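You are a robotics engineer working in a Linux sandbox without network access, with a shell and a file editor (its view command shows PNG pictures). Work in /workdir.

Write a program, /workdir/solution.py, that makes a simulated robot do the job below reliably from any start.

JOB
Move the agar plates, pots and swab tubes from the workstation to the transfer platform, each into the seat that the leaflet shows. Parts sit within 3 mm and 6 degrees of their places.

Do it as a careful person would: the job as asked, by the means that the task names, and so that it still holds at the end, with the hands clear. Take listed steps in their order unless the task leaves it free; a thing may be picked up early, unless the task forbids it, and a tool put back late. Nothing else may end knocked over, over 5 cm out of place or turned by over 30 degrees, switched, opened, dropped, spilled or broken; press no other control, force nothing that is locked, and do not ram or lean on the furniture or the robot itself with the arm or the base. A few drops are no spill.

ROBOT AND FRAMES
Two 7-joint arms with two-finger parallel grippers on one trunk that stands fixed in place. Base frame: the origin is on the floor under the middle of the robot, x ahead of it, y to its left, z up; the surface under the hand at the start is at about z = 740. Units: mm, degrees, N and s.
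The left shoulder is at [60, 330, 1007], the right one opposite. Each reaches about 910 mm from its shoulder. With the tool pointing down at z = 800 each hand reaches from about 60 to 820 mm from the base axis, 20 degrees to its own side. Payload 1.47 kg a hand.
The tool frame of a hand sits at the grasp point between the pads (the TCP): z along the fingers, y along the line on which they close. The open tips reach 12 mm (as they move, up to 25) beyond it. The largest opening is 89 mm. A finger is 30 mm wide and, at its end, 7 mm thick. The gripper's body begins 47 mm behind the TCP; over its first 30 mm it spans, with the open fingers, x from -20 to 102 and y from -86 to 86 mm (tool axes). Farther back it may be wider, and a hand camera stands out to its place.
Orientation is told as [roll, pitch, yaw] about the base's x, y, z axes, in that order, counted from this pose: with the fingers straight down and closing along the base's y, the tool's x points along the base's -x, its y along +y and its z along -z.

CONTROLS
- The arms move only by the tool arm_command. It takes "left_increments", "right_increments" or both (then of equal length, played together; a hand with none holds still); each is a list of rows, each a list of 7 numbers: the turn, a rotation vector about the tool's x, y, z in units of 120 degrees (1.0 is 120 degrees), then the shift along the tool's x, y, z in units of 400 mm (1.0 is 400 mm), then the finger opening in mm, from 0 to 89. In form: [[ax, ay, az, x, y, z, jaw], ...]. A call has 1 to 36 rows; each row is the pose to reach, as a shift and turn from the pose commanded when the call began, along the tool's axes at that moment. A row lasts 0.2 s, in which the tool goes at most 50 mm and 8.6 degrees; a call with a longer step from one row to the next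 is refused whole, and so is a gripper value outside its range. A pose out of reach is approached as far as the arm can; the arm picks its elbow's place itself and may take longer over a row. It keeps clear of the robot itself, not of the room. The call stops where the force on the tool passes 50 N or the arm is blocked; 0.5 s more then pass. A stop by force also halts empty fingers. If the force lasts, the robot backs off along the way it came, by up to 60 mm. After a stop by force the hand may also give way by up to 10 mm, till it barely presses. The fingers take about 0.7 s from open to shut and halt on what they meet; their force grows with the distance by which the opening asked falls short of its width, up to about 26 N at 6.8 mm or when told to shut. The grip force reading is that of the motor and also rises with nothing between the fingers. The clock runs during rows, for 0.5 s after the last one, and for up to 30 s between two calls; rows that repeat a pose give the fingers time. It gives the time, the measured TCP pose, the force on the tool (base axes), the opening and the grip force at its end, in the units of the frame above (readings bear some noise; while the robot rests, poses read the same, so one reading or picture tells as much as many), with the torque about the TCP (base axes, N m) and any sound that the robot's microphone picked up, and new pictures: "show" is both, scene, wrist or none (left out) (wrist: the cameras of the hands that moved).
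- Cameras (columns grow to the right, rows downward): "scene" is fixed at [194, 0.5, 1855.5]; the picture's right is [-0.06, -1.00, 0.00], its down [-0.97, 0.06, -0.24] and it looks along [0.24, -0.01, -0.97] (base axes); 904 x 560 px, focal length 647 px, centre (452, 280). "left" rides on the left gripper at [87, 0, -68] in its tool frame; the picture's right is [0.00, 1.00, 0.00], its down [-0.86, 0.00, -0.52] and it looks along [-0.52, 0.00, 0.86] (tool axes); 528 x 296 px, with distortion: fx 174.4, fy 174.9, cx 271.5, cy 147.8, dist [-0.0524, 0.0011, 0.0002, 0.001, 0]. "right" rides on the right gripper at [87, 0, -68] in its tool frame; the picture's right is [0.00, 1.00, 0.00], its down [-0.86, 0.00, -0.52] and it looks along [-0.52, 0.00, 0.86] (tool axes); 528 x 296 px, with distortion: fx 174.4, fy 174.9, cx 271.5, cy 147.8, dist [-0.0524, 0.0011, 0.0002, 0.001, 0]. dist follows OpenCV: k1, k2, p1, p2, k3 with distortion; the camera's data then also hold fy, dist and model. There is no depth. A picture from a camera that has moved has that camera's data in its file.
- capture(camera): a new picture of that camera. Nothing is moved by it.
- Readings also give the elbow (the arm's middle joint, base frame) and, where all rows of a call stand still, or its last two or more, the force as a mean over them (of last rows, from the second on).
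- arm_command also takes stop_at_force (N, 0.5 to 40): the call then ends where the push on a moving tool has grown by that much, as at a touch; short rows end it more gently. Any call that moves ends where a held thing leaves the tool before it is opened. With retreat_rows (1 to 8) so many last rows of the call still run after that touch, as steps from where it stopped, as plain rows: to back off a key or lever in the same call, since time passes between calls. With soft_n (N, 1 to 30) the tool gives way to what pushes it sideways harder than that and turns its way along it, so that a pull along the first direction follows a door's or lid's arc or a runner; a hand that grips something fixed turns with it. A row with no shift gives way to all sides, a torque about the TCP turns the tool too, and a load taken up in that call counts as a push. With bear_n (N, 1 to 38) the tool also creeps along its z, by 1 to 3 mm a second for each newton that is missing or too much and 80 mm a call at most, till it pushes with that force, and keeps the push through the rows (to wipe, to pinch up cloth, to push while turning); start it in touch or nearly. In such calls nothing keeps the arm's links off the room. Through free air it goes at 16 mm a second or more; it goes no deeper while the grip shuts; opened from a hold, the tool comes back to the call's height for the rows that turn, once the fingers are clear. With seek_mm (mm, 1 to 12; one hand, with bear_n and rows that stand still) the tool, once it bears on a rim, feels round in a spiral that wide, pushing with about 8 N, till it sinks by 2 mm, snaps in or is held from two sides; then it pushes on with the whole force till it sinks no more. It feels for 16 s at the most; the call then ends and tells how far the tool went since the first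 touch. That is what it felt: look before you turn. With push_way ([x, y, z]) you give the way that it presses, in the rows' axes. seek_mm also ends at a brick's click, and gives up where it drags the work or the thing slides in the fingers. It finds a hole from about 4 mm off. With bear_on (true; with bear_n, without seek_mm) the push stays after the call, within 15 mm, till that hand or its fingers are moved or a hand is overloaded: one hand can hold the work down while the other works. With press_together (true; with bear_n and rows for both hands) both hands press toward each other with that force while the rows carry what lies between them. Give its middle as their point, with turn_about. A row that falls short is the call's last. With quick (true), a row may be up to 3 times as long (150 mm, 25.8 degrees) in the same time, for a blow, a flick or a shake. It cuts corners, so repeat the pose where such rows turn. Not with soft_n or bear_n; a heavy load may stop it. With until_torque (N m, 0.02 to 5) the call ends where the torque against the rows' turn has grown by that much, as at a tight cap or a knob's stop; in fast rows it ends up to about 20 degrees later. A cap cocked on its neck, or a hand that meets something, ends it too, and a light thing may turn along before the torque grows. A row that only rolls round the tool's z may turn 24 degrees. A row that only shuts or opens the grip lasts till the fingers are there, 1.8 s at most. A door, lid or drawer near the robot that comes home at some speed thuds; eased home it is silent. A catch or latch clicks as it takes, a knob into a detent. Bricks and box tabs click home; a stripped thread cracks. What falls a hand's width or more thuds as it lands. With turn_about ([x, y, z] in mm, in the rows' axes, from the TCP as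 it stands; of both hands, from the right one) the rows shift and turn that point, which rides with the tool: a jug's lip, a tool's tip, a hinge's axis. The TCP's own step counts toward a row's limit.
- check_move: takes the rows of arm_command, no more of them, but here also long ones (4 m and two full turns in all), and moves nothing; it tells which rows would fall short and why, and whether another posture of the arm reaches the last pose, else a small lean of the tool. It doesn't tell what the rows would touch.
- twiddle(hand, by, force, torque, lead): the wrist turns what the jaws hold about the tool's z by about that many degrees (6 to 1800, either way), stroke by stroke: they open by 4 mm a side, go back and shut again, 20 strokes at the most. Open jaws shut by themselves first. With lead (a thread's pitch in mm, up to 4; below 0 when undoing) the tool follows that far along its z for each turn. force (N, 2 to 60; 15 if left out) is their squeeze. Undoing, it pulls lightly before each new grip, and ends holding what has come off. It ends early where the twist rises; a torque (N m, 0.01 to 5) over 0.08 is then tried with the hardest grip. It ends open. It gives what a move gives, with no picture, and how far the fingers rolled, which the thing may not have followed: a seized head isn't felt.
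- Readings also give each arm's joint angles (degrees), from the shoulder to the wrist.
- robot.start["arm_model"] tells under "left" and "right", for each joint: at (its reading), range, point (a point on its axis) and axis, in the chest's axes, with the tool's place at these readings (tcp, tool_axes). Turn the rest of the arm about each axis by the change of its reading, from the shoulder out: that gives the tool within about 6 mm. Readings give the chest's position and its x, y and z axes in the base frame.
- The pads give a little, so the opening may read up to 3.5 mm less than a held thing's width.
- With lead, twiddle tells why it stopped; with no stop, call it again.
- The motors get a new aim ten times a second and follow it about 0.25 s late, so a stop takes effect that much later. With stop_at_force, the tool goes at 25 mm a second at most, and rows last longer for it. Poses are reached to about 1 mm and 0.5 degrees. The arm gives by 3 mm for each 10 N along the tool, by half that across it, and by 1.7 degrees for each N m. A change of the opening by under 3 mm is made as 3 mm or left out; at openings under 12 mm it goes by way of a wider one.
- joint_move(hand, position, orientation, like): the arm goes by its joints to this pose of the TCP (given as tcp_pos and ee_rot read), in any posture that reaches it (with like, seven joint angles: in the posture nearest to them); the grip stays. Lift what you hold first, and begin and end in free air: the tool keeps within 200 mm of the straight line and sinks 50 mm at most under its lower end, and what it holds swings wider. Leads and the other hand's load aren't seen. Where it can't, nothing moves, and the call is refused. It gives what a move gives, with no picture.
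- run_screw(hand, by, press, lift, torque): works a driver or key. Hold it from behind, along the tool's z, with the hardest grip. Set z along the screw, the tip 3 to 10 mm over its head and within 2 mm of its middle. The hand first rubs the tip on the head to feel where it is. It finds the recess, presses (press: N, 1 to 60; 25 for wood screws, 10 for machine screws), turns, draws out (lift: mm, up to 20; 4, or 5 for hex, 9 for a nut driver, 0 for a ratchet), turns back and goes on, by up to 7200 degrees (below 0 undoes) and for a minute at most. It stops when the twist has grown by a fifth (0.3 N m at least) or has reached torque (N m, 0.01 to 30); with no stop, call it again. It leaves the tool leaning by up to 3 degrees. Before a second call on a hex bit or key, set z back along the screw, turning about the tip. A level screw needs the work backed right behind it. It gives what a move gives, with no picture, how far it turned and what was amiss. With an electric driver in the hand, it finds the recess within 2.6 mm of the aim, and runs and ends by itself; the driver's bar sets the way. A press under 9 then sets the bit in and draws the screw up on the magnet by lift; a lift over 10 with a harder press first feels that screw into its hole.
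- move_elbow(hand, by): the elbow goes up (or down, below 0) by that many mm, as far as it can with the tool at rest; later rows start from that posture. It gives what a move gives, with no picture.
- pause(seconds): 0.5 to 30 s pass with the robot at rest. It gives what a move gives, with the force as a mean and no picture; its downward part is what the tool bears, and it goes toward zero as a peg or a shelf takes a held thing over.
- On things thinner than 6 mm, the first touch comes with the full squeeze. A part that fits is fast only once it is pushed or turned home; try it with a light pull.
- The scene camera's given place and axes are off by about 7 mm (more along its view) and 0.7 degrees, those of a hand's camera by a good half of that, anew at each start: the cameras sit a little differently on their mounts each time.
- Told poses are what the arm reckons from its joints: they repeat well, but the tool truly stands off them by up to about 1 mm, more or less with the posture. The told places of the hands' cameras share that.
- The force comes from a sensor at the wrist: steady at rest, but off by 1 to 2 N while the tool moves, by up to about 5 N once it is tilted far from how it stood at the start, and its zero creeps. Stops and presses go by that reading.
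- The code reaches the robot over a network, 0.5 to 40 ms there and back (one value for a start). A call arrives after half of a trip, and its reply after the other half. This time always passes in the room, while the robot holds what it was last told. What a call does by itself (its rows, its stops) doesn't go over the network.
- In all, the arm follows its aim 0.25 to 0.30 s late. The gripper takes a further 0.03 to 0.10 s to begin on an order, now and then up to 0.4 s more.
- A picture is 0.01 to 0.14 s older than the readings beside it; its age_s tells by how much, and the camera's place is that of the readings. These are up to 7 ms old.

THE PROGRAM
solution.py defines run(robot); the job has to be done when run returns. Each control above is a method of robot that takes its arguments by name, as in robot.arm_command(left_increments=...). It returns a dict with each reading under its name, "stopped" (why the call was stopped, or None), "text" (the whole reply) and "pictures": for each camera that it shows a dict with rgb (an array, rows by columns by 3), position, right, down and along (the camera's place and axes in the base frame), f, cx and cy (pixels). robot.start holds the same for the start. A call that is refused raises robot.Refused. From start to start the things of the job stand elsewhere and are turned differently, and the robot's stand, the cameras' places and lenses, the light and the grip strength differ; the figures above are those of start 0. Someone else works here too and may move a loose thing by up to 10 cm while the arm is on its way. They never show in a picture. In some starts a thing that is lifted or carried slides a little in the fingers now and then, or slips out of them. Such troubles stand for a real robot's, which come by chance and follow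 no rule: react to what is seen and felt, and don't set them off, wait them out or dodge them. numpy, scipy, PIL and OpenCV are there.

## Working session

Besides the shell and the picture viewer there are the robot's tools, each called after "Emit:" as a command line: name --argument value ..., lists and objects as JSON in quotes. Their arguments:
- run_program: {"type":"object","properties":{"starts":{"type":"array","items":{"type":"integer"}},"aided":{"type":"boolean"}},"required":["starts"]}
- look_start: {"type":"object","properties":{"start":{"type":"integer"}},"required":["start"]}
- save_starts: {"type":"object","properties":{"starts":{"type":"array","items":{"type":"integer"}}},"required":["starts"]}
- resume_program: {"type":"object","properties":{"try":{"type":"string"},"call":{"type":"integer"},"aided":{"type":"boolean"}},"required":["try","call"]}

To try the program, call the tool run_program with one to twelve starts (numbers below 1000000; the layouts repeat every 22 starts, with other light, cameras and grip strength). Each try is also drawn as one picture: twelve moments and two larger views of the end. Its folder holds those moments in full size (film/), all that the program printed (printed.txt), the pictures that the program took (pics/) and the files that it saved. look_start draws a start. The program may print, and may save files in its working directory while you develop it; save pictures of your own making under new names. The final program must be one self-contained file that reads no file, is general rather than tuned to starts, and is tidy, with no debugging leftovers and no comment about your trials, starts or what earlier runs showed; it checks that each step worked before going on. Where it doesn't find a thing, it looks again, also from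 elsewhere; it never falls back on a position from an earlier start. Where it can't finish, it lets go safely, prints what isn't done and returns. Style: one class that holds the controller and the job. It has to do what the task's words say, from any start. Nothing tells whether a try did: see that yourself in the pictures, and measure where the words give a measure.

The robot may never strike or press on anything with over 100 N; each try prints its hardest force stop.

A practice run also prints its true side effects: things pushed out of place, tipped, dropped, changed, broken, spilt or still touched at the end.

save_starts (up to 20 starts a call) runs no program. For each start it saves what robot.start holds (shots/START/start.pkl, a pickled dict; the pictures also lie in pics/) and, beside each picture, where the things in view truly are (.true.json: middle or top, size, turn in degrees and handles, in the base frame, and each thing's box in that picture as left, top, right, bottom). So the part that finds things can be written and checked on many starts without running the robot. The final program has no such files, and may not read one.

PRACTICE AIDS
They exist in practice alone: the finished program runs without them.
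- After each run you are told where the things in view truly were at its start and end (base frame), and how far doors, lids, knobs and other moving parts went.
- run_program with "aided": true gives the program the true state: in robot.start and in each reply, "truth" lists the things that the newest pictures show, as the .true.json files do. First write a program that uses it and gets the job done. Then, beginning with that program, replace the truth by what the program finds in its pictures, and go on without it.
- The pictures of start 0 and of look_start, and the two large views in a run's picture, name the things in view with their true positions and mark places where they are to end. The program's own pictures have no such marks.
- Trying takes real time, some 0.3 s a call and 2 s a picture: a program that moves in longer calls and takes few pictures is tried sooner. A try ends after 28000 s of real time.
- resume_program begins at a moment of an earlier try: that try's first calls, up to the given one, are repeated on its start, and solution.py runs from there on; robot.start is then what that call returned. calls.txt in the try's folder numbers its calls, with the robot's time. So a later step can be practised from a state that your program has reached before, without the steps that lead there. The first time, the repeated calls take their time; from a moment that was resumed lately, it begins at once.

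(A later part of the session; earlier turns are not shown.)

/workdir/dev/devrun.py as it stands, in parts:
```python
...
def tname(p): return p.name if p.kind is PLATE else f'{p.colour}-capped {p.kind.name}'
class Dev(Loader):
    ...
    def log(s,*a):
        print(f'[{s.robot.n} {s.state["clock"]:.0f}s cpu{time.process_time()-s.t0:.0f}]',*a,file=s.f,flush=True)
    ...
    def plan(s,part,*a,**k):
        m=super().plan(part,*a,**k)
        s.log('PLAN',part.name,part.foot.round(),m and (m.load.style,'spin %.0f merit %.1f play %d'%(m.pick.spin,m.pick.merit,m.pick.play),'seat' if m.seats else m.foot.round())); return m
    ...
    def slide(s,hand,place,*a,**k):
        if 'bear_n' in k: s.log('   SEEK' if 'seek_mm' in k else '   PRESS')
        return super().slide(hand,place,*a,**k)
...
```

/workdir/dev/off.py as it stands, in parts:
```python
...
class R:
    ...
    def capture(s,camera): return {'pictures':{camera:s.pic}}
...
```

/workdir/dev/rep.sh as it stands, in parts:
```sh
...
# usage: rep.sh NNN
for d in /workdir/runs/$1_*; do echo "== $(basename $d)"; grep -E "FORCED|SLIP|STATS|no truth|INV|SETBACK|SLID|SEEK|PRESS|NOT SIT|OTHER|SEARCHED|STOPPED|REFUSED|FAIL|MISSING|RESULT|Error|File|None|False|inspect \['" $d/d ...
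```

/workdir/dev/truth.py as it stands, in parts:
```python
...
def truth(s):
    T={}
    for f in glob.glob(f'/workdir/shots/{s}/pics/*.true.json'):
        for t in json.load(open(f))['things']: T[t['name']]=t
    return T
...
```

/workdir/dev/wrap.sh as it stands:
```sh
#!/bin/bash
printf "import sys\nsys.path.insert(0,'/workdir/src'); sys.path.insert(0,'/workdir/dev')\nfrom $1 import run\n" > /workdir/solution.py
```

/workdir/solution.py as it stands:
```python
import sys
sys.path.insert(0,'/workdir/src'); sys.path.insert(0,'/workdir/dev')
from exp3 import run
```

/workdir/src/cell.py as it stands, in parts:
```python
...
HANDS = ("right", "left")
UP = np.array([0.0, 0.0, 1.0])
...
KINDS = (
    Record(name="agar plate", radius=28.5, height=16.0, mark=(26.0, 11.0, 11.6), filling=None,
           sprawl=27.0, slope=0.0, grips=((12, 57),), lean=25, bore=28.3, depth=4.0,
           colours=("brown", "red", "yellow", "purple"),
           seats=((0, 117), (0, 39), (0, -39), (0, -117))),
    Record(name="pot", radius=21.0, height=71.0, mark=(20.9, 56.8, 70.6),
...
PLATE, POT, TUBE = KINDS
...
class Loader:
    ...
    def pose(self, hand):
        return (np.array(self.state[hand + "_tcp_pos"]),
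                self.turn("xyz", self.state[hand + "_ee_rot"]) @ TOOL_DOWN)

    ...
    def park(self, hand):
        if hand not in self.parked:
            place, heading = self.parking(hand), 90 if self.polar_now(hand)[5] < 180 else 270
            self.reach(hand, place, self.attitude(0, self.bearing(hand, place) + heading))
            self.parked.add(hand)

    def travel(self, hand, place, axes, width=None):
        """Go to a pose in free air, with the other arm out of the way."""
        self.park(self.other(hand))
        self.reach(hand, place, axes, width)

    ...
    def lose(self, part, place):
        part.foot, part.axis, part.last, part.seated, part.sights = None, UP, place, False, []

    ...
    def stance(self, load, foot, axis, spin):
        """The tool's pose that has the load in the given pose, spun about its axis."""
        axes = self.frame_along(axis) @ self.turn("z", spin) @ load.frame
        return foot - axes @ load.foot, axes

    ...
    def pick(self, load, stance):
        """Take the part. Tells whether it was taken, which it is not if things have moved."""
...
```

Emit:
run_program --starts '[58,68,69,73,72,66]' --aided true

```text
start 58: the program ran to its end; ended at 1414 s after 1068 calls; force stops 0; side effects: none; picture: runs/022_start58/film.png
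truly, at the start (base frame, mm): brown agar plate middle [550.0, 141.0, 754.0], turned 11.0 degrees; red agar plate middle [736.0, 49.0, 751.0], turned 161.0 degrees; yellow agar plate middle [757.0, 303.0, 754.0], turned -89.0 degrees; purple agar plate middle [393.0, 253.0, 748.0], turned 128.0 degrees; green-capped pot middle [625.0, 232.0, 781.0], turned -137.0 degrees; orange-capped pot middle [828.0, 191.0, 775.0], turned 31.0 degrees; blue-capped pot middle [517.0, 386.0, 775.0], turned 118.0 degrees; pink-capped swab tube middle [729.0, 105.0, 788.0], turned -90.0 degrees; black-capped swab tube middle [729.0, 195.0, 788.0], turned -90.0 degrees; green-capped swab tube middle [729.0, 150.0, 788.0], turned -90.0 degrees
truly, at the end (base frame, mm): brown agar plate middle [558.0, -17.0, 800.0], turned 2.0 degrees; red agar plate middle [556.0, -95.0, 800.0], turned -137.0 degrees; yellow agar plate middle [557.0, -173.0, 800.0], turned 160.0 degrees; purple agar plate middle [558.0, -251.0, 800.0], turned 78.0 degrees; green-capped pot middle [644.0, -8.0, 827.0], turned -127.0 degrees; orange-capped pot middle [644.0, -72.0, 827.0], turned 99.0 degrees; blue-capped pot middle [644.0, -134.0, 827.0], turned 169.0 degrees; pink-capped swab tube middle [381.0, -30.0, 747.0], turned -169.0 degrees; black-capped swab tube middle [645.0, -230.0, 834.0], turned 150.0 degrees; green-capped swab tube middle [644.0, -269.0, 834.0], turned -10.0 degrees
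Not done: not in their seats are pink swab tube.

start 68: the program ran to its end; ended at 1090 s after 782 calls; force stops 0; side effects: none; picture: runs/022_start68/film.png
truly, at the start (base frame, mm): brown agar plate middle [565.0, 96.0, 754.0], turned -26.0 degrees; red agar plate middle [821.0, 243.0, 748.0], turned -118.0 degrees; yellow agar plate middle [566.0, 254.0, 754.0], turned 31.0 degrees; purple agar plate middle [687.0, 274.0, 754.0], turned -95.0 degrees; green-capped pot middle [440.0, 281.0, 759.0], turned 96.0 degrees; orange-capped pot middle [412.0, 89.0, 775.0], turned -18.0 degrees; blue-capped pot middle [564.0, 395.0, 775.0], turned -145.0 degrees; pink-capped swab tube middle [729.0, 105.0, 788.0], turned -90.0 degrees; black-capped swab tube middle [729.0, 195.0, 788.0], turned -90.0 degrees; green-capped swab tube middle [729.0, 150.0, 788.0], turned -90.0 degrees
truly, at the end (base frame, mm): brown agar plate middle [558.0, -18.0, 800.0], turned 4.0 degrees; red agar plate middle [557.0, -95.0, 800.0], turned 80.0 degrees; yellow agar plate middle [557.0, -173.0, 800.0], turned 11.0 degrees; purple agar plate middle [558.0, -252.0, 800.0], turned 174.0 degrees; green-capped pot middle [643.0, -8.0, 827.0], turned 141.0 degrees; orange-capped pot middle [644.0, -71.0, 827.0], turned -23.0 degrees; blue-capped pot middle [643.0, -135.0, 827.0], turned 125.0 degrees; pink-capped swab tube middle [645.0, -189.0, 834.0], turned -110.0 degrees; black-capped swab tube middle [643.0, -230.0, 834.0], turned 54.0 degrees; green-capped swab tube middle [644.0, -270.0, 834.0], turned -10.0 degrees
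Done: all parts are in their seats.

start 69: the program ran to its end; ended at 1808 s after 1299 calls; force stops 0; side effects: none; picture: runs/022_start69/film.png
truly, at the start (base frame, mm): brown agar plate middle [686.0, -11.0, 754.0], turned -174.0 degrees; red agar plate middle [750.0, 115.0, 754.0], turned 86.0 degrees; yellow agar plate middle [568.0, 196.0, 753.0], turned 12.0 degrees; purple agar plate middle [593.0, 27.0, 754.0], turned 2.0 degrees; green-capped pot middle [653.0, 102.0, 781.0], turned 7.0 degrees; orange-capped pot middle [712.0, 288.0, 775.0], turned -178.0 degrees; blue-capped pot middle [656.0, -101.0, 775.0], turned 168.0 degrees; pink-capped swab tube middle [779.0, -45.0, 788.0], turned -90.0 degrees; black-capped swab tube middle [779.0, 45.0, 788.0], turned -90.0 degrees; green-capped swab tube middle [779.0, 0.0, 788.0], turned -90.0 degrees
truly, at the end (base frame, mm): brown agar plate middle [607.0, -168.0, 800.0], turned 146.0 degrees; red agar plate middle [607.0, -246.0, 800.0], turned 4.0 degrees; yellow agar plate middle [608.0, -323.0, 800.0], turned -98.0 degrees; purple agar plate middle [606.0, -402.0, 800.0], turned -39.0 degrees; green-capped pot middle [694.0, -160.0, 827.0], turned 21.0 degrees; orange-capped pot middle [693.0, -221.0, 827.0], turned -142.0 degrees; blue-capped pot middle [694.0, -284.0, 827.0], turned -49.0 degrees; pink-capped swab tube middle [694.0, -339.0, 834.0], turned -100.0 degrees; black-capped swab tube middle [694.0, -379.0, 834.0], turned -120.0 degrees; green-capped swab tube middle [961.0, -40.0, 747.0], turned 158.0 degrees; leaflet middle [852.0, -346.0, 873.0], turned -101.0 degrees

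start 73: the program ran to its end; ended at 1721 s after 1299 calls; force stops 0; side effects: none; picture: runs/022_start73/film.png
truly, at the start (base frame, mm): brown agar plate middle [618.0, 65.0, 754.0], turned -94.0 degrees; red agar plate middle [883.0, 203.0, 748.0], turned 146.0 degrees; yellow agar plate middle [583.0, 162.0, 754.0], turned -61.0 degrees; purple agar plate middle [333.0, 232.0, 748.0], turned -51.0 degrees; green-capped pot middle [500.0, 347.0, 775.0], turned -144.0 degrees; orange-capped pot middle [647.0, 248.0, 781.0], turned 171.0 degrees; blue-capped pot middle [669.0, 148.0, 781.0], turned -21.0 degrees; pink-capped swab tube middle [729.0, 55.0, 788.0], turned -90.0 degrees; black-capped swab tube middle [729.0, 145.0, 788.0], turned -90.0 degrees; green-capped swab tube middle [729.0, 100.0, 788.0], turned -90.0 degrees
truly, at the end (base frame, mm): brown agar plate middle [557.0, -68.0, 800.0], turned -104.0 degrees; red agar plate middle [557.0, -145.0, 800.0], turned 144.0 degrees; yellow agar plate middle [557.0, -223.0, 800.0], turned -118.0 degrees; purple agar plate middle [557.0, -301.0, 800.0], turned 172.0 degrees; green-capped pot middle [643.0, -59.0, 827.0], turned 76.0 degrees; orange-capped pot middle [644.0, -121.0, 827.0], turned -117.0 degrees; blue-capped pot middle [644.0, -184.0, 827.0], turned -52.0 degrees; pink-capped swab tube middle [644.0, -239.0, 834.0], turned -110.0 degrees; black-capped swab tube middle [644.0, -279.0, 834.0], turned 150.0 degrees; green-capped swab tube middle [494.0, -321.0, 747.0], turned -177.0 degrees; leaflet middle [861.0, -207.0, 873.0], turned -85.0 degrees

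start 72: the program ran to its end; ended at 2174 s after 1299 calls; force stops 0; side effects: none; picture: runs/022_start72/film.png
truly, at the start (base frame, mm): brown agar plate middle [684.0, -24.0, 754.0], turned -174.0 degrees; red agar plate middle [410.0, 12.0, 748.0], turned 86.0 degrees; yellow agar plate middle [603.0, 116.0, 748.0], turned 62.0 degrees; purple agar plate middle [750.0, 103.0, 748.0], turned 171.0 degrees; green-capped pot middle [923.0, -182.0, 775.0], turned -100.0 degrees; orange-capped pot middle [876.0, -85.0, 775.0], turned -24.0 degrees; blue-capped pot middle [641.0, -118.0, 781.0], turned 50.0 degrees; pink-capped swab tube middle [729.0, -195.0, 788.0], turned -90.0 degrees; black-capped swab tube middle [729.0, -105.0, 788.0], turned -90.0 degrees; green-capped swab tube middle [729.0, -150.0, 788.0], turned -90.0 degrees
truly, at the end (base frame, mm): brown agar plate middle [556.0, -317.0, 800.0], turned 153.0 degrees; red agar plate middle [558.0, -395.0, 800.0], turned 6.0 degrees; yellow agar plate middle [558.0, -474.0, 800.0], turned 14.0 degrees; purple agar plate middle [557.0, -552.0, 800.0], turned 130.0 degrees; green-capped pot middle [645.0, -308.0, 827.0], turned -180.0 degrees; orange-capped pot middle [645.0, -371.0, 827.0], turned -134.0 degrees; blue-capped pot middle [645.0, -434.0, 827.0], turned 10.0 degrees; pink-capped swab tube middle [729.0, -195.0, 788.0], turned -90.0 degrees; black-capped swab tube middle [655.0, -138.0, 753.0], turned -62.0 degrees; green-capped swab tube middle [644.0, -569.0, 834.0], turned -130.0 degrees; leaflet middle [834.0, -484.0, 873.0], turned -85.0 degrees

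start 66: the program ran to its end; ended at 1950 s after 1299 calls; force stops 0; side effects: none; picture: runs/022_start66/film.png
truly, at the start (base frame, mm): brown agar plate middle [366.0, 57.0, 748.0], turned 52.0 degrees; red agar plate middle [636.0, 176.0, 754.0], turned -70.0 degrees; yellow agar plate middle [576.0, 70.0, 754.0], turned 123.0 degrees; purple agar plate middle [626.0, 305.0, 748.0], turned -77.0 degrees; green-capped pot middle [440.0, 297.0, 775.0], turned 116.0 degrees; orange-capped pot middle [394.0, 168.0, 775.0], turned 165.0 degrees; blue-capped pot middle [711.0, 260.0, 775.0], turned 170.0 degrees; pink-capped swab tube middle [729.0, 5.0, 788.0], turned -90.0 degrees; black-capped swab tube middle [729.0, 95.0, 788.0], turned -90.0 degrees; green-capped swab tube middle [729.0, 50.0, 788.0], turned -90.0 degrees
truly, at the end (base frame, mm): brown agar plate middle [556.0, -118.0, 800.0], turned 32.0 degrees; red agar plate middle [557.0, -196.0, 800.0], turned -157.0 degrees; yellow agar plate middle [556.0, -273.0, 800.0], turned 93.0 degrees; purple agar plate middle [557.0, -351.0, 800.0], turned 162.0 degrees; green-capped pot middle [644.0, -108.0, 827.0], turned 76.0 degrees; orange-capped pot middle [643.0, -171.0, 827.0], turned 105.0 degrees; blue-capped pot middle [643.0, -235.0, 827.0], turned 94.0 degrees; pink-capped swab tube middle [729.0, 5.0, 788.0], turned -90.0 degrees; black-capped swab tube middle [539.0, -61.0, 747.0], turned -64.0 degrees; green-capped swab tube middle [644.0, -370.0, 834.0], turned 34.0 degrees; leaflet middle [807.0, -273.0, 873.0], turned -87.0 degrees
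```

```bash
cd /workdir; F='FORCED|SLIP|STATS|INV|SETBACK|NOT SIT|OTHER|SEARCHED|STOPPED|REFUSED|FAIL|MISSING|Error|None|False|inspect \[.[a-z]|PLAN.*tube'; for s in 58 73; do echo == $s; grep -E "$F" runs/022_start$s/dev.txt | sed 's/ cpu[0-9]*//;s/array//;s/swab tube/T/' | cut -c1-150 | awk '{k=$0; sub(/^\[[^]]*\]/,"",k); if(c[k]++<2) print}' | head -48; done
```

```text
== 58
[305 441s] FORCED DROP orange pot 2 5 [383. -26. 970.]
[305 441s] REACH FAIL left [-48. 481. 839.  -0.  25.  98.] [-48. 480. 969.   0.  25.  98.] [  30.    2.    7.  116.   27.   65. -105.] dropped
[305 441s] SETBACK dropped
[339 480s]   SEARCHED 46 orange pot: err [-1.3  0.9 -0.6] tilt 86/86 steady n5 [436.0, -28.0, 759.0]
[424 596s] PLAN green T [729. 150. 745.] (('right', 35, (76, 15)), 'spin 200 merit 10.2 play 18', 'seat')
[461 640s] PLAN black T [730. 195. 745.] (('right', 35, (76, 15)), 'spin 220 merit 8.8 play 18', 'seat')
[494 682s] PLAN pink T [728. 105. 745.] (('right', 25, (76, 15)), 'spin 210 merit 10.9 play 18', 'seat')
[511 709s] FORCED DROP pink T 8 16 [420. -95. 983.]
[511 709s] REACH FAIL right [ 14. 595. 932.   0.  25. 176.] [ 33. 429. 985.   0.  25. 177.] [ 28. -24.   5. 147.   1.  33.   2.] dropped
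[511 709s] SETBACK dropped
[537 738s]   SEARCHED 70 pink T: err [-1.2  0.9 -0.7] tilt 89/89 steady n5 [446.0, -53.0, 747.0]
[537 738s] PLAN pink T [487. -45. 746.] (('right', 90, (76, 15)), 'spin 10 merit 8.0 play 18', ([390., -71., 747.]))
[560 772s] PLAN pink T [390. -72. 747.] (('right', 90, (76, 15)), 'spin 283 merit 11.0 play 18', ([390., -71., 747.]))
[574 789s] PLAN pink T [391. -71. 747.] (('right', 90, (76, 15)), 'spin 284 merit 11.0 play 18', ([390., -71., 747.]))
[588 806s] PLAN pink T [388. -72. 747.] (('right', 90, (76, 15)), 'spin 282 merit 11.0 play 18', ([390., -71., 747.]))
[602 825s] PLAN pink T [390. -71. 747.] (('right', 90, (76, 15)), 'spin 282 merit 11.0 play 18', ([390., -71., 747.]))
[616 843s] PLAN pink T [391. -72. 747.] (('right', 90, (76, 15)), 'spin 283 merit 11.0 play 18', ([390., -71., 747.]))
[630 860s] PLAN pink T [389. -72. 747.] (('right', 90, (76, 15)), 'spin 282 merit 11.0 play 18', ([390., -71., 747.]))
[644 878s] PLAN pink T [389. -71. 747.] (('right', 90, (76, 15)), 'spin 282 merit 11.0 play 18', ([390., -71., 747.]))
[658 896s] PLAN pink T [391. -72. 747.] (('right', 90, (76, 15)), 'spin 284 merit 11.0 play 18', ([390., -71., 747.]))
[673 915s] PLAN pink T [389. -72. 747.] (('right', 90, (76, 15)), 'spin 282 merit 11.0 play 18', ([390., -71., 747.]))
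[687 933s] PLAN pink T [390. -71. 747.] (('right', 90, (76, 15)), 'spin 283 merit 11.0 play 18', ([390., -71., 747.]))
[709 959s] inspect ['pink T']
[723 979s] PLAN pink T [388. -72. 747.] (('right', 90, (76, 15)), 'spin 283 merit 11.0 play 18', ([390., -71., 747.]))
[737 997s] PLAN pink T [391. -70. 747.] (('right', 90, (76, 15)), 'spin 283 merit 11.0 play 18', ([390., -71., 747.]))
[766 1033s] PLAN pink T [390. -72. 747.] (('right', 90, (76, 15)), 'spin 283 merit 11.0 play 18', ([390., -71., 747.]))
[780 1051s] PLAN pink T [390. -71. 747.] (('right', 90, (76, 15)), 'spin 283 merit 11.0 play 18', ([390., -71., 747.]))
[794 1069s] PLAN pink T [390. -72. 747.] (('right', 90, (76, 15)), 'spin 284 merit 11.0 play 18', ([390., -71., 747.]))
[822 1105s] PLAN pink T [390. -72. 747.] (('right', 90, (76, 15)), 'spin 282 merit 11.0 play 18', ([390., -71., 747.]))
[836 1122s] PLAN pink T [390. -72. 747.] (('right', 90, (76, 15)), 'spin 282 merit 11.0 play 18', ([390., -71., 747.]))
[865 1158s] PLAN pink T [391. -72. 747.] (('right', 90, (76, 15)), 'spin 283 merit 11.0 play 18', ([390., -71., 747.]))
[887 1185s] inspect ['pink T']
[887 1185s] PLAN pink T [392. -72. 747.] (('right', 90, (76, 15)), 'spin 284 merit 11.0 play 18', ([390., -71., 747.]))
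[915 1222s] PLAN pink T [389. -71. 747.] (('right', 90, (76, 15)), 'spin 283 merit 11.0 play 18', ([390., -71., 747.]))
[957 1274s] PLAN pink T [389. -70. 747.] (('right', 90, (76, 15)), 'spin 282 merit 11.0 play 18', ([390., -71., 747.]))
[1000 1329s] PLAN pink T [392. -72. 747.] (('right', 90, (76, 15)), 'spin 284 merit 11.0 play 18', ([390., -71., 747.]))
[1028 1364s] PLAN pink T [391. -71. 747.] (('right', 90, (76, 15)), 'spin 283 merit 11.0 play 18', ([390., -71., 747.]))
[1042 1382s] PLAN pink T [391. -71. 747.] (('right', 90, (76, 15)), 'spin 284 merit 11.0 play 18', ([390., -71., 747.]))
[1068 1414s] STATS swivel 23 elbow -245 jm 70
== 73
[135 190s] FORCED DROP purple agar plate 5 6 [ 503. -146.  858.]
[135 190s] REACH FAIL right [  3. 498. 853.   0.  25. 267.] [ 23. 481. 858.   0.  25. 273.] [  25.   15.  -13.  119.   34.   57. -124.] dropped
[135 190s] SETBACK dropped
[166 224s]   SEARCHED 25 purple agar plate: err [-0.   0.4 -0.1] tilt 0/0 steady n5 [465.0, -65.0, 748.0]
[197 268s] STOPPED arm_command stopped in row 3 (right hand): the held thing left the tool; the commanded pose is now the measured one
[197 269s] SLIP yellow agar plate from [585. 163. 777.] at [604.  55. 881.] t 3.9 stopped in row 3
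[197 269s] SETBACK the yellow agar plate slipped out of the fingers
[230 308s]   SEARCHED 35 yellow agar plate: err [ 0.7  0.8 -0.1] tilt 0/0 steady n5 [589.0, 134.0, 754.0]
[399 549s] PLAN green T [729. 101. 746.] (('right', 25, (76, 15)), 'spin 200 merit 10.5 play 18', 'seat')
[417 576s] FORCED DROP green T 2 6 [ 564. -320.  938.]
[417 576s] REACH FAIL right [  1. 578. 932.   0.  25. 179.] [  1. 505. 938.  -0.  25. 179.] [  5.  -5.  -4. 137.  -2.  23.   2.] dropped
[417 576s] SETBACK dropped
[441 603s]   SEARCHED 63 green T: err [-1.6  1.2 -0.2] tilt 89/89 steady n5 [494.0, -321.0, 747.0]
[441 603s] PLAN green T [ 494. -277.  746.] (('right', 1, 9), 'spin 178 merit 10.5 play 18', ([390., -71., 747.]))
[447 617s]   sight 65 green T: MISSING
[447 617s] SETBACK the green T is not where it was
[472 645s]   SEARCHED 70 green T: err [-1.1  1.1 -0.2] tilt 89/89 steady n5 [494.0, -321.0, 747.0]
[472 645s] PLAN green T [ 495. -277.  746.] (('right', 1, 9), 'spin 178 merit 6.5 play 18', ([390., -71., 747.]))
[478 658s]   sight 72 green T: MISSING
[478 658s] SETBACK the green T is not where it was
[503 686s]   SEARCHED 77 green T: err [-1.4  1.3 -0.2] tilt 89/89 steady n5 [494.0, -321.0, 747.0]
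[503 686s] PLAN green T [ 494. -277.  746.] None
[503 686s] SETBACK no way to take the green T was found
[533 724s]   SEARCHED 82 green T: err [-0.8  1.1 -0.2] tilt 89/89 steady n5 [494.0, -321.0, 747.0]
[533 724s] PLAN green T [ 495. -277.  746.] None
[533 724s] SETBACK no way to take the green T was found
[566 766s]   SEARCHED 87 green T: err [-1.   1.1 -0.2] tilt 89/89 steady n5 [494.0, -321.0, 747.0]
[566 766s] PLAN green T [ 494. -277.  746.] None
[596 806s]   SEARCHED 92 green T: err [-0.9  1.3 -0.2] tilt 89/89 steady n5 [494.0, -321.0, 747.0]
[629 849s]   SEARCHED 97 green T: err [-1.2  1.1 -0.2] tilt 89/89 steady n5 [494.0, -321.0, 747.0]
[659 890s]   SEARCHED 102 green T: err [-1.1  1.  -0.2] tilt 89/89 steady n5 [494.0, -321.0, 747.0]
[659 890s] PLAN green T [ 494. -278.  746.] None
[689 931s]   SEARCHED 107 green T: err [-1.   1.4 -0.2] tilt 89/89 steady n5 [494.0, -321.0, 747.0]
[689 931s] PLAN green T [ 495. -277.  746.] None
[723 975s]   SEARCHED 112 green T: err [-1.1  0.7 -0.2] tilt 89/89 steady n5 [494.0, -321.0, 747.0]
[723 975s] PLAN green T [ 495. -278.  746.] None
[756 1017s]   SEARCHED 117 green T: err [-1.   1.  -0.2] tilt 89/89 steady n5 [494.0, -321.0, 747.0]
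[756 1017s] PLAN black T [729. 146. 746.] (('right', 35, (76, 15)), 'spin 220 merit 10.7 play 18', 'seat')
[793 1072s] PLAN pink T [729.  56. 746.] (('right', 25, (76, 15)), 'spin 210 merit 11.0 play 18', 'seat')
[826 1118s] inspect ['green T']
[855 1151s]   SEARCHED 129 green T: err [-0.9  0.9 -0.2] tilt 89/89 steady n5 [494.0, -321.0, 747.0]
[855 1151s] PLAN green T [ 495. -278.  746.] None
[888 1193s]   SEARCHED 134 green T: err [-1.1  1.1 -0.2] tilt 89/89 steady n5 [494.0, -321.0, 747.0]
[918 1233s]   SEARCHED 139 green T: err [-1.1  1.2 -0.2] tilt 89/89 steady n5 [494.0, -321.0, 747.0]
[951 1275s]   SEARCHED 144 green T: err [-0.9  1.3 -0.2] tilt 89/89 steady n5 [494.0, -321.0, 747.0]
[981 1313s]   SEARCHED 149 green T: err [-1.4  1.3 -0.2] tilt 89/89 steady n5 [494.0, -321.0, 747.0]
[1014 1355s]   SEARCHED 154 green T: err [-1.   1.2 -0.2] tilt 89/89 steady n5 [494.0, -321.0, 747.0]
[1044 1397s]   SEARCHED 159 green T: err [-1.3  1.2 -0.2] tilt 89/89 steady n5 [494.0, -321.0, 747.0]
```

```bash
cd /workdir; F='FORCED|SLIP|STATS|INV|SETBACK|NOT SIT|OTHER|SEARCHED|STOPPED|REFUSED|Error|None|False|inspect \[.[a-z]|PLAN.*tube'; for s in 69 72 66 68; do echo == $s; grep -E "$F" runs/022_start$s/dev.txt | grep -v "SETBACK dropped" | sed 's/ cpu[0-9]*//;s/array//;s/swab tube/T/' | cut -c1-140 | awk '{k=$0; sub(/^\[[^]]*\]/,"",k); gsub(/[-0-9. ]/,"",k); if(c[k]++<2) print}' | head -32; done
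```

```text
== 69
[192 284s] STOPPED arm_command stopped in row 4 (left hand): the held thing left the tool; the commanded pose is now the measured one
[192 286s] SLIP red agar plate from [748. 114. 775.] at [409. -28. 793.] t 8.3 stopped in row 4
[192 286s] SETBACK the red agar plate slipped out of the fingers
[193 286s] STOPPED arm_command stopped in row 1 (left hand): the held thing left the tool; the commanded pose is now the measured one
[193 287s]   SEARCHED 31 red agar plate: MISSING [406.0, -33.0, 748.0]
[193 287s] SETBACK the left hand was held up
[228 326s]   SEARCHED 36 red agar plate: err [0.2 0.5 0.1] tilt 0/0 steady n5 [406.0, -33.0, 748.0]
[236 340s] FORCED DROP red agar plate 3 7 [441. -70. 817.]
[264 369s]   SEARCHED 43 red agar plate: err [0.5 0.2 0.1] tilt 0/0 steady n5 [429.0, -9.0, 748.0]
[303 425s] STOPPED arm_command stopped in row 8 (right hand): the held thing left the tool; the commanded pose is now the measured one
[303 426s] FORCED DROP blue pot 13 18 [ 585. -292.  927.]
[332 458s]   SEARCHED 56 blue pot: err [0.9 0.7 0.1] tilt 86/86 steady n5 [485.0, -184.0, 759.0]
[425 579s] SLIP orange pot from [712. 287. 816.] at [409. -30. 845.] t 6.6 stopped in row 5
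[425 579s] SETBACK the orange pot slipped out of the fingers
[457 617s]   SEARCHED 72 orange pot: err [-0.5 -0.3  0.1] tilt 86/86 steady n5 [398.0, -25.0, 759.0]
[508 684s] FORCED DROP orange pot 5 8 [ 500. -153.  902.]
[562 749s]   SEARCHED 84 orange pot: err [0.8 0.4 0.1] tilt 86/86 steady n5 [440.0, 17.0, 759.0]
[648 867s] PLAN green T [779.  -1. 746.] (('right', 25, (76, 15)), 'spin 200 merit 10.9 play 18', 'seat')
[661 887s] FORCED DROP green T 2 11 [666. -52. 907.]
[699 934s]   SEARCHED 101 green T: err [2.6 1.  0. ] tilt 89/89 steady n4 [961.0, -40.0, 747.0]
[699 934s] PLAN green T [950. -79. 746.] None
[699 934s] PLAN pink T [779. -46. 746.] None
[699 934s] SETBACK no way to take the green T was found
[745 1002s]   SEARCHED 107 green T: err [2.1 0.7 0. ] tilt 89/89 steady n4 [961.0, -40.0, 747.0]
[745 1002s] PLAN green T [949. -79. 746.] None
[745 1002s] PLAN pink T [779. -46. 746.] None
[745 1002s] SETBACK no way to take the green T was found
[964 1326s]   SEARCHED 137 green T: err [-0.6  0.8  2.9] tilt 92/89 ASKEW n4 [961.0, -40.0, 747.0]
[1139 1574s] PLAN black T [779.  44. 746.] (('right', 25, (76, 15)), 'spin 210 merit 9.6 play 18', 'seat')
[1162 1613s] PLAN pink T [779. -46. 746.] (('right', 25, (76, 15)), 'spin 200 merit 10.9 play 18', 'seat')
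[1188 1652s] inspect ['green T']
[1300 1808s]   SEARCHED 183 green T: MISSING [961.0, -40.0, 747.0]
== 72
[196 281s] FORCED DROP brown agar plate 7 10 [ 577. -292.  878.]
[227 314s]   SEARCHED 35 brown agar plate: err [-0.3  0.2 -0.7] tilt 0/0 steady n4 [629.0, -162.0, 754.0]
[321 445s] PLAN green T [ 727. -150.  745.] (('right', 0, (76, 15)), 'spin 80 merit 11.0 play 18', 'seat')
[342 474s] PLAN black T [ 728. -105.  745.] (('right', 15, (76, 15)), 'spin 200 merit 11.0 play 18', 'seat')
[358 498s] FORCED DROP black T 3 11 [ 578. -155.  891.]
[506 752s]   SEARCHED 76 black T: MISSING [655.0, -138.0, 753.0]
[506 752s] SETBACK the black T was not found
[674 1071s]   SEARCHED 103 black T: MISSING [655.0, -138.0, 753.0]
[674 1071s] SETBACK the black T was not found
    if s.n==CAP: raise RuntimeError('call cap')
RuntimeError: call cap
== 66
[174 253s] SETBACK the red agar plate is not where it was
[207 293s]   SEARCHED 34 red agar plate: err [ 1.5  0.3 -0.4] tilt 0/0 steady n5 [538.0, 188.0, 754.0]
[222 321s] FORCED DROP red agar plate 10 12 [ 497. -131.  855.]
[252 354s]   SEARCHED 41 red agar plate: err [ 0.4  0.1 -0.4] tilt 0/0 steady n5 [441.0, -40.0, 748.0]
[280 395s] FORCED DROP brown agar plate 9 11 [ 556. -117.  868.]
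[324 448s]   SEARCHED 52 brown agar plate: err [-0.7  0.1 -0.4] tilt 0/180 steady INV n5 [475.0, -138.0, 748.0]
[346 477s]   sight 53 brown agar plate: err [-0.8  0.7 -0.4] tilt 0/180 steady INV n5
[348 480s]   sight 54 brown agar plate: err [ 0.2  0.5 -0.4] tilt 0/180 steady INV n5
[357 491s] STOPPED arm_command stopped in row 1 (left hand): the held thing left the tool; the commanded pose is now the measured one
[357 492s] SLIP brown agar plate from [ 462. -142.  767.] at [ 414. -108.  943.] t 8.2 stopped in row 1
[357 492s] SETBACK the brown agar plate slipped out of the fingers
[395 536s]   SEARCHED 59 brown agar plate: err [-0.1  0.8 -0.4] tilt 0/180 steady INV n5 [413.0, -107.0, 748.0]
[451 600s]   SEARCHED 66 brown agar plate: err [-0.1  0.1 -0.4] tilt 0/0 steady n5 [388.0, -54.0, 748.0]
[545 744s] PLAN green T [729.  51. 746.] (('right', 15, (76, 15)), 'spin 210 merit 9.8 play 18', 'seat')
[557 765s] FORCED DROP green T 13 14 [ 437. -282.  939.]
[584 795s]   SEARCHED 88 green T: err [-1.   0.7 -0.5] tilt 89/89 steady n5 [442.0, -222.0, 747.0]
[584 795s] PLAN green T [ 418. -186.  746.] (('right', 90, (76, 15)), 'spin 123 merit 8.8 play 18', ([ 385., -132.,  747.]))
[603 824s] PLAN green T [ 385. -131.  747.] (('right', 60, (76, 15)), 'spin 277 merit 10.0 play 18', 'seat')
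[632 866s] PLAN black T [729.  95. 746.] (('right', 25, (76, 15)), 'spin 210 merit 10.9 play 18', 'seat')
[653 892s] STOPPED arm_command stopped in row 7 (right hand): the held thing left the tool; the commanded pose is now the measured one
[653 894s] SLIP black T from [724.  91. 835.] at [514. -43. 903.] t 4.3 stopped in row 7
[653 894s] SETBACK the black T slipped out of the fingers
[764 1048s]   SEARCHED 116 black T: err [-0.  -0.5  1.6] tilt 89/89 ASKEW n5 [539.0, -61.0, 747.0]
[764 1048s] PLAN black T [578. -45. 748.] None
[764 1048s] PLAN pink T [729.   6. 746.] None
[764 1048s] SETBACK no way to take the black T was found
[878 1245s]   SEARCHED 134 black T: err [0.7 0.3 0.4] tilt 90/89 ASKEW n3 [539.0, -61.0, 747.0]
[878 1245s] PLAN black T [579. -44. 747.] None
[878 1245s] PLAN pink T [729.   6. 746.] None
[878 1245s] SETBACK no way to take the black T was found
[1024 1506s]   SEARCHED 158 black T: MISSING [539.0, -61.0, 747.0]
[1024 1506s] SETBACK the black T was not found
== 68
[179 264s] FORCED DROP red agar plate 2 9 [698. 257. 879.]
[206 295s]   SEARCHED 34 red agar plate: err [ 0.9  0.4 -0.2] tilt 0/0 steady n5 [812.0, 248.0, 748.0]
[321 470s] FORCED DROP orange pot 5 13 [447. -47. 896.]
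[365 527s]   SEARCHED 56 orange pot: err [-0.6  0.7 -0.2] tilt 86/86 steady n4 [332.0, 53.0, 759.0]
[537 741s] PLAN green T [729. 151. 746.] (('right', 35, (76, 15)), 'spin 200 merit 10.2 play 18', 'seat')
[574 794s] PLAN black T [729. 196. 746.] (('right', 35, (76, 15)), 'spin 220 merit 8.8 play 18', 'seat')
[592 822s] FORCED DROP black T 8 9 [437. -34. 937.]
[640 886s]   SEARCHED 86 black T: err [-0.6  0.3 -0.3] tilt 89/89 steady n4 [265.0, 394.0, 747.0]
[640 886s] PLAN black T [306. 403. 746.] (('left', -115, (76, 15)), 'spin -168 merit 6.4 play 18', ([390., -71., 747.]))
[649 906s] SETBACK the black T is not where it was
[676 942s]   SEARCHED 91 black T: err [ 0.3  0.8 -0.3] tilt 89/89 steady n3 [265.0, 394.0, 747.0]
[676 942s] PLAN black T [307. 404. 746.] (('left', -115, (76, 15)), 'spin -167 merit 2.5 play 18', ([390., -71., 747.]))
[703 985s] PLAN black T [390. -71. 747.] (('right', 60, (76, 15)), 'spin 283 merit 10.1 play 18', 'seat')
[743 1037s] PLAN pink T [729. 106. 746.] (('right', 25, (76, 15)), 'spin 210 merit 10.8 play 18', 'seat')
[782 1090s] STATS swivel 24 elbow -275 jm 80
```

```bash
cd /workdir; for r in 019 020 021 022; do for d in runs/${r}_*; do echo -n "${d:5:3}_${d:14}:"; grep "\] SLIP" $d/dev.txt | sed 's/.*SLIP [a-z]* //; s/ from.* t \([0-9.]*\).*/(\1)/; s/agar plate/P/; s/swab tube/T/; s/pot/O/' | tr '\n' ' '; echo -n " | "; done; echo; done
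cat > dev/exp4.py <<'E'
from devrun import *
class X(Dev):
    def sight(s,*a): return True
    def go(s):
        for h in HANDS: s.park(h)
        s.robot.capture(camera='scene'); T=s.robot.truth
        g=T['green-capped swab tube']['centre']; s.rack=np.array([g[0],g[1],740,0.]); s.platform=s.rack+[-172,-285,0,0]; s.leaflet=s.platform+[190,0,0,0]
        s.parts=[Record(name=f"{colour} {kind.name}", kind=kind, colour=colour, seat=seat,foot=None, axis=UP, steady=True, sights=[], last=None, seated=False,staged=False,failures=[],dropped=False,inverted=False) for kind in KINDS for colour,seat in zip(kind.colours[::-1],kind.seats[::-1])]
        s.parts=[p for p in s.parts if tname(p) in T]
        for p in s.parts: p.foot=np.array(T[tname(p)]['centre'])-UP*p.kind.height/2
        s.staging_spots=lambda p: []
        rng=np.random.default_rng(); conds=[(8,42),(8,16),(90,42),(90,16)]; k0=rng.integers(4)
        for k,p in enumerate([p for p in s.parts if p.kind is TUBE]):
            h,step=conds[(k+k0)%4]
            m=s.plan(p)
            if not m: continue
            s.pick(m.load,m.pick); l=m.load
            a=np.array([400,s.platform[1]+90,740+h]); pl,ax=s.stance(l,a,UP,0 if 0 else 180)
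            s.travel('right',pl+30*UP,ax); s.slide('right',pl)
            n=5; places=np.array([pl+[0,-step*(i+1),0] for i in range(n)])
            rows=s.rows('right',s.pose('right'),places,np.array([ax]*n))
            for r in rows[2:]: r[6]=l.width+9
            s.state=s.robot.arm_command(right_increments=rows); s.jaw['right']=l.width+9; s.load=None
            at=s.pose('right')[0]; s.slide('right',at+120*UP); s.lose(p,at); p.foot=np.array([400,-800,740.]); s.park('right'); s.robot.pause(seconds=4); s.robot.capture(camera='scene')
            t=s.robot.truth[tname(p)]; s.log('DROP',h,step,'at',(at-pl+a).round(),'end',t['centre'],t['tilt'],'d',(np.array(t['centre'])-(at-pl+a))[:2].round(),s.state['stopped'])
def run(robot):
    d=X(robot)
    try: d.go()
    except Exception: d.log(traceback.format_exc())
E
dev/wrap.sh exp4
```

```text
019_44: | 019_47: | 019_49: | 019_51: | 019_52:P(6.0) T(8.3)  | 019_53: | 019_54: | 019_55:O(4.0) O(4.4)  | 019_56: | 019_57: | 
020_45:P(8.6) O(3.7) O(3.3)  | 020_46:T(8.8) T(8.0)  | 020_48: | 020_50:P(1.6)  | 020_58: | 020_59: | 020_60:P(6.4)  | 020_61:P(6.7) P(4.3)  | 020_62:P(9.2) P(11.7) O(1.7)  | 020_63: | 020_64: | 020_65: | 
021_58: | 021_62: | 021_65: | 021_66:P(6.8)  | 021_67: | 021_68: | 021_69:T(7.3) T(6.8)  | 021_70:P(4.5) P(3.4) P(3.3) O(3.0)  | 021_71: | 021_72: | 021_73: | 021_74: | 
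022_58: | 022_66:P(8.2) T(4.3)  | 022_68: | 022_69:P(8.3) O(6.6)  | 022_72: | 022_73:P(3.9)  | 
```

Emit:
run_program --starts '[3,25,47,69,5,27,49,71]' --aided true

```text
start 3: the program ran to its end; ended at 141 s after 85 calls; force stops 0; side effects: none; picture: runs/023_start3/film.png
truly, at the start (base frame, mm): brown agar plate middle [686.0, -11.0, 754.0], turned -174.0 degrees; red agar plate middle [750.0, 116.0, 754.0], turned 87.0 degrees; yellow agar plate middle [568.0, 197.0, 753.0], turned 12.0 degrees; purple agar plate middle [592.0, 27.0, 754.0], turned 2.0 degrees; green-capped pot middle [653.0, 102.0, 781.0], turned 7.0 degrees; orange-capped pot middle [712.0, 288.0, 775.0], turned -178.0 degrees; blue-capped pot middle [656.0, -101.0, 775.0], turned 168.0 degrees; pink-capped swab tube middle [779.0, -45.0, 788.0], turned -90.0 degrees; black-capped swab tube middle [779.0, 45.0, 788.0], turned -90.0 degrees; green-capped swab tube middle [779.0, 0.0, 788.0], turned -90.0 degrees
truly, at the end (base frame, mm): brown agar plate middle [686.0, -11.0, 754.0], turned -174.0 degrees; red agar plate middle [750.0, 116.0, 754.0], turned 87.0 degrees; yellow agar plate middle [568.0, 197.0, 753.0], turned 12.0 degrees; purple agar plate middle [592.0, 27.0, 754.0], turned 2.0 degrees; green-capped pot middle [653.0, 102.0, 781.0], turned 7.0 degrees; orange-capped pot middle [712.0, 288.0, 775.0], turned -178.0 degrees; blue-capped pot middle [656.0, -101.0, 775.0], turned 168.0 degrees; pink-capped swab tube middle [324.0, -212.0, 747.0], turned -106.0 degrees; black-capped swab tube middle [461.0, -346.0, 747.0], turned -142.0 degrees; green-capped swab tube middle [402.0, -256.0, 747.0], turned 175.0 degrees

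start 25: the program ran to its end; ended at 141 s after 88 calls; force stops 0; side effects: tp swab black on the floor; picture: runs/023_start25/film.png
truly, at the start (base frame, mm): brown agar plate middle [686.0, -11.0, 754.0], turned -174.0 degrees; red agar plate middle [750.0, 115.0, 754.0], turned 86.0 degrees; yellow agar plate middle [568.0, 196.0, 753.0], turned 12.0 degrees; purple agar plate middle [593.0, 27.0, 754.0], turned 2.0 degrees; green-capped pot middle [653.0, 102.0, 781.0], turned 7.0 degrees; orange-capped pot middle [712.0, 288.0, 775.0], turned -178.0 degrees; blue-capped pot middle [656.0, -101.0, 775.0], turned 168.0 degrees; pink-capped swab tube middle [779.0, -45.0, 788.0], turned -90.0 degrees; black-capped swab tube middle [779.0, 45.0, 788.0], turned -90.0 degrees; green-capped swab tube middle [779.0, 0.0, 788.0], turned -90.0 degrees
truly, at the end (base frame, mm): brown agar plate middle [686.0, -11.0, 754.0], turned -174.0 degrees; red agar plate middle [750.0, 115.0, 754.0], turned 86.0 degrees; yellow agar plate middle [568.0, 196.0, 753.0], turned 12.0 degrees; purple agar plate middle [593.0, 27.0, 754.0], turned 2.0 degrees; green-capped pot middle [653.0, 102.0, 781.0], turned 7.0 degrees; orange-capped pot middle [712.0, 288.0, 775.0], turned -178.0 degrees; blue-capped pot middle [656.0, -101.0, 775.0], turned 168.0 degrees; pink-capped swab tube middle [401.0, -309.0, 747.0], turned 176.0 degrees; black-capped swab tube middle [52.0, -407.0, 7.0], turned 141.0 degrees; green-capped swab tube middle [438.0, -385.0, 747.0], turned 4.0 degrees

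start 47: the program ran to its end; ended at 143 s after 88 calls; force stops 0; side effects: none; picture: runs/023_start47/film.png
truly, at the start (base frame, mm): brown agar plate middle [686.0, -11.0, 754.0], turned -174.0 degrees; red agar plate middle [750.0, 115.0, 754.0], turned 86.0 degrees; yellow agar plate middle [568.0, 196.0, 753.0], turned 12.0 degrees; purple agar plate middle [593.0, 27.0, 754.0], turned 2.0 degrees; green-capped pot middle [653.0, 102.0, 781.0], turned 7.0 degrees; orange-capped pot middle [712.0, 288.0, 775.0], turned -178.0 degrees; blue-capped pot middle [656.0, -101.0, 775.0], turned 168.0 degrees; pink-capped swab tube middle [779.0, -45.0, 788.0], turned -90.0 degrees; black-capped swab tube middle [779.0, 45.0, 788.0], turned -90.0 degrees; green-capped swab tube middle [779.0, 0.0, 788.0], turned -90.0 degrees
truly, at the end (base frame, mm): brown agar plate middle [686.0, -11.0, 754.0], turned -174.0 degrees; red agar plate middle [750.0, 115.0, 754.0], turned 86.0 degrees; yellow agar plate middle [568.0, 196.0, 753.0], turned 12.0 degrees; purple agar plate middle [593.0, 27.0, 754.0], turned 2.0 degrees; green-capped pot middle [653.0, 102.0, 781.0], turned 7.0 degrees; orange-capped pot middle [712.0, 288.0, 775.0], turned -178.0 degrees; blue-capped pot middle [656.0, -101.0, 775.0], turned 168.0 degrees; pink-capped swab tube middle [533.0, -241.0, 747.0], turned 44.0 degrees; black-capped swab tube middle [558.0, -228.0, 747.0], turned 37.0 degrees; green-capped swab tube middle [288.0, -314.0, 747.0], turned -25.0 degrees

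start 69: the program ran to its end; ended at 139 s after 88 calls; force stops 0; side effects: none; picture: runs/023_start69/film.png
truly, at the start (base frame, mm): brown agar plate middle [686.0, -11.0, 754.0], turned -174.0 degrees; red agar plate middle [750.0, 115.0, 754.0], turned 86.0 degrees; yellow agar plate middle [568.0, 196.0, 753.0], turned 12.0 degrees; purple agar plate middle [593.0, 27.0, 754.0], turned 2.0 degrees; green-capped pot middle [653.0, 102.0, 781.0], turned 7.0 degrees; orange-capped pot middle [712.0, 288.0, 775.0], turned -178.0 degrees; blue-capped pot middle [656.0, -101.0, 775.0], turned 168.0 degrees; pink-capped swab tube middle [779.0, -45.0, 788.0], turned -90.0 degrees; black-capped swab tube middle [779.0, 45.0, 788.0], turned -90.0 degrees; green-capped swab tube middle [779.0, 0.0, 788.0], turned -90.0 degrees
truly, at the end (base frame, mm): brown agar plate middle [686.0, -11.0, 754.0], turned -174.0 degrees; red agar plate middle [750.0, 115.0, 754.0], turned 86.0 degrees; yellow agar plate middle [568.0, 196.0, 753.0], turned 12.0 degrees; purple agar plate middle [593.0, 27.0, 754.0], turned 2.0 degrees; green-capped pot middle [653.0, 102.0, 781.0], turned 7.0 degrees; orange-capped pot middle [712.0, 288.0, 775.0], turned -178.0 degrees; blue-capped pot middle [656.0, -101.0, 775.0], turned 168.0 degrees; pink-capped swab tube middle [470.0, -238.0, 747.0], turned 75.0 degrees; black-capped swab tube middle [406.0, -347.0, 747.0], turned -172.0 degrees; green-capped swab tube middle [327.0, -239.0, 747.0], turned -10.0 degrees

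start 5: the program ran to its end; ended at 132 s after 80 calls; force stops 0; side effects: none; picture: runs/023_start5/film.png
truly, at the start (base frame, mm): brown agar plate middle [511.0, 2.0, 754.0], turned -61.0 degrees; red agar plate middle [543.0, 192.0, 754.0], turned 170.0 degrees; yellow agar plate middle [532.0, 314.0, 748.0], turned 64.0 degrees; purple agar plate middle [644.0, 146.0, 754.0], turned -25.0 degrees; green-capped pot middle [648.0, 308.0, 775.0], turned 133.0 degrees; orange-capped pot middle [864.0, 134.0, 775.0], turned 18.0 degrees; blue-capped pot middle [675.0, 57.0, 781.0], turned 174.0 degrees; pink-capped swab tube middle [729.0, 5.0, 788.0], turned -90.0 degrees; black-capped swab tube middle [729.0, 95.0, 788.0], turned -90.0 degrees; green-capped swab tube middle [729.0, 50.0, 788.0], turned -90.0 degrees
truly, at the end (base frame, mm): brown agar plate middle [511.0, 2.0, 754.0], turned -61.0 degrees; red agar plate middle [543.0, 192.0, 754.0], turned 170.0 degrees; yellow agar plate middle [532.0, 314.0, 748.0], turned 64.0 degrees; purple agar plate middle [644.0, 146.0, 754.0], turned -25.0 degrees; green-capped pot middle [648.0, 308.0, 775.0], turned 133.0 degrees; orange-capped pot middle [864.0, 134.0, 775.0], turned 18.0 degrees; blue-capped pot middle [675.0, 57.0, 781.0], turned 174.0 degrees; pink-capped swab tube middle [414.0, -219.0, 756.0], turned 39.0 degrees; black-capped swab tube middle [507.0, -374.0, 747.0], turned 145.0 degrees; green-capped swab tube middle [433.0, -201.0, 747.0], turned 6.0 degrees

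start 27: the program ran to its end; ended at 134 s after 84 calls; force stops 0; side effects: none; picture: runs/023_start27/film.png
truly, at the start (base frame, mm): brown agar plate middle [511.0, 2.0, 754.0], turned -61.0 degrees; red agar plate middle [543.0, 192.0, 754.0], turned 170.0 degrees; yellow agar plate middle [532.0, 314.0, 748.0], turned 64.0 degrees; purple agar plate middle [644.0, 146.0, 754.0], turned -25.0 degrees; green-capped pot middle [648.0, 308.0, 775.0], turned 133.0 degrees; orange-capped pot middle [864.0, 134.0, 775.0], turned 18.0 degrees; blue-capped pot middle [675.0, 57.0, 781.0], turned 174.0 degrees; pink-capped swab tube middle [729.0, 5.0, 788.0], turned -90.0 degrees; black-capped swab tube middle [729.0, 95.0, 788.0], turned -90.0 degrees; green-capped swab tube middle [729.0, 50.0, 788.0], turned -90.0 degrees
truly, at the end (base frame, mm): brown agar plate middle [511.0, 2.0, 754.0], turned -61.0 degrees; red agar plate middle [543.0, 192.0, 754.0], turned 170.0 degrees; yellow agar plate middle [532.0, 314.0, 748.0], turned 64.0 degrees; purple agar plate middle [644.0, 146.0, 754.0], turned -25.0 degrees; green-capped pot middle [648.0, 308.0, 775.0], turned 133.0 degrees; orange-capped pot middle [864.0, 134.0, 775.0], turned 18.0 degrees; blue-capped pot middle [675.0, 57.0, 781.0], turned 174.0 degrees; pink-capped swab tube middle [532.0, -341.0, 747.0], turned 136.0 degrees; black-capped swab tube middle [489.0, -161.0, 747.0], turned -139.0 degrees; green-capped swab tube middle [402.0, -275.0, 747.0], turned 150.0 degrees

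start 49: the program ran to its end; ended at 148 s after 90 calls; force stops 0; side effects: none; picture: runs/023_start49/film.png
truly, at the start (base frame, mm): brown agar plate middle [511.0, 2.0, 754.0], turned -61.0 degrees; red agar plate middle [543.0, 192.0, 754.0], turned 170.0 degrees; yellow agar plate middle [532.0, 314.0, 748.0], turned 64.0 degrees; purple agar plate middle [644.0, 146.0, 754.0], turned -25.0 degrees; green-capped pot middle [648.0, 308.0, 775.0], turned 133.0 degrees; orange-capped pot middle [864.0, 134.0, 775.0], turned 18.0 degrees; blue-capped pot middle [675.0, 57.0, 781.0], turned 174.0 degrees; pink-capped swab tube middle [729.0, 5.0, 788.0], turned -90.0 degrees; black-capped swab tube middle [729.0, 95.0, 788.0], turned -90.0 degrees; green-capped swab tube middle [729.0, 50.0, 788.0], turned -90.0 degrees
truly, at the end (base frame, mm): brown agar plate middle [511.0, 2.0, 754.0], turned -61.0 degrees; red agar plate middle [543.0, 192.0, 754.0], turned 170.0 degrees; yellow agar plate middle [532.0, 314.0, 748.0], turned 64.0 degrees; purple agar plate middle [644.0, 146.0, 754.0], turned -25.0 degrees; green-capped pot middle [648.0, 308.0, 775.0], turned 133.0 degrees; orange-capped pot middle [864.0, 134.0, 775.0], turned 18.0 degrees; blue-capped pot middle [675.0, 57.0, 781.0], turned 174.0 degrees; pink-capped swab tube middle [522.0, -342.0, 747.0], turned 151.0 degrees; black-capped swab tube middle [536.0, -127.0, 747.0], turned 48.0 degrees; green-capped swab tube middle [395.0, -257.0, 747.0], turned -4.0 degrees

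start 71: the program ran to its end; ended at 129 s after 80 calls; force stops 0; side effects: none; picture: runs/023_start71/film.png
truly, at the start (base frame, mm): brown agar plate middle [511.0, 3.0, 754.0], turned -61.0 degrees; red agar plate middle [543.0, 192.0, 754.0], turned 170.0 degrees; yellow agar plate middle [532.0, 314.0, 748.0], turned 64.0 degrees; purple agar plate middle [644.0, 146.0, 754.0], turned -25.0 degrees; green-capped pot middle [648.0, 308.0, 775.0], turned 133.0 degrees; orange-capped pot middle [864.0, 134.0, 775.0], turned 18.0 degrees; blue-capped pot middle [675.0, 58.0, 781.0], turned 174.0 degrees; pink-capped swab tube middle [729.0, 5.0, 788.0], turned -90.0 degrees; black-capped swab tube middle [729.0, 95.0, 788.0], turned -90.0 degrees; green-capped swab tube middle [729.0, 50.0, 788.0], turned -90.0 degrees
truly, at the end (base frame, mm): brown agar plate middle [511.0, 3.0, 754.0], turned -61.0 degrees; red agar plate middle [543.0, 192.0, 754.0], turned 170.0 degrees; yellow agar plate middle [532.0, 314.0, 748.0], turned 64.0 degrees; purple agar plate middle [644.0, 146.0, 754.0], turned -25.0 degrees; green-capped pot middle [648.0, 308.0, 775.0], turned 133.0 degrees; orange-capped pot middle [864.0, 134.0, 775.0], turned 18.0 degrees; blue-capped pot middle [675.0, 58.0, 781.0], turned 174.0 degrees; pink-capped swab tube middle [336.0, -114.0, 747.0], turned -44.0 degrees; black-capped swab tube middle [415.0, -302.0, 747.0], turned -167.0 degrees; green-capped swab tube middle [411.0, -206.0, 747.0], turned -163.0 degrees
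```

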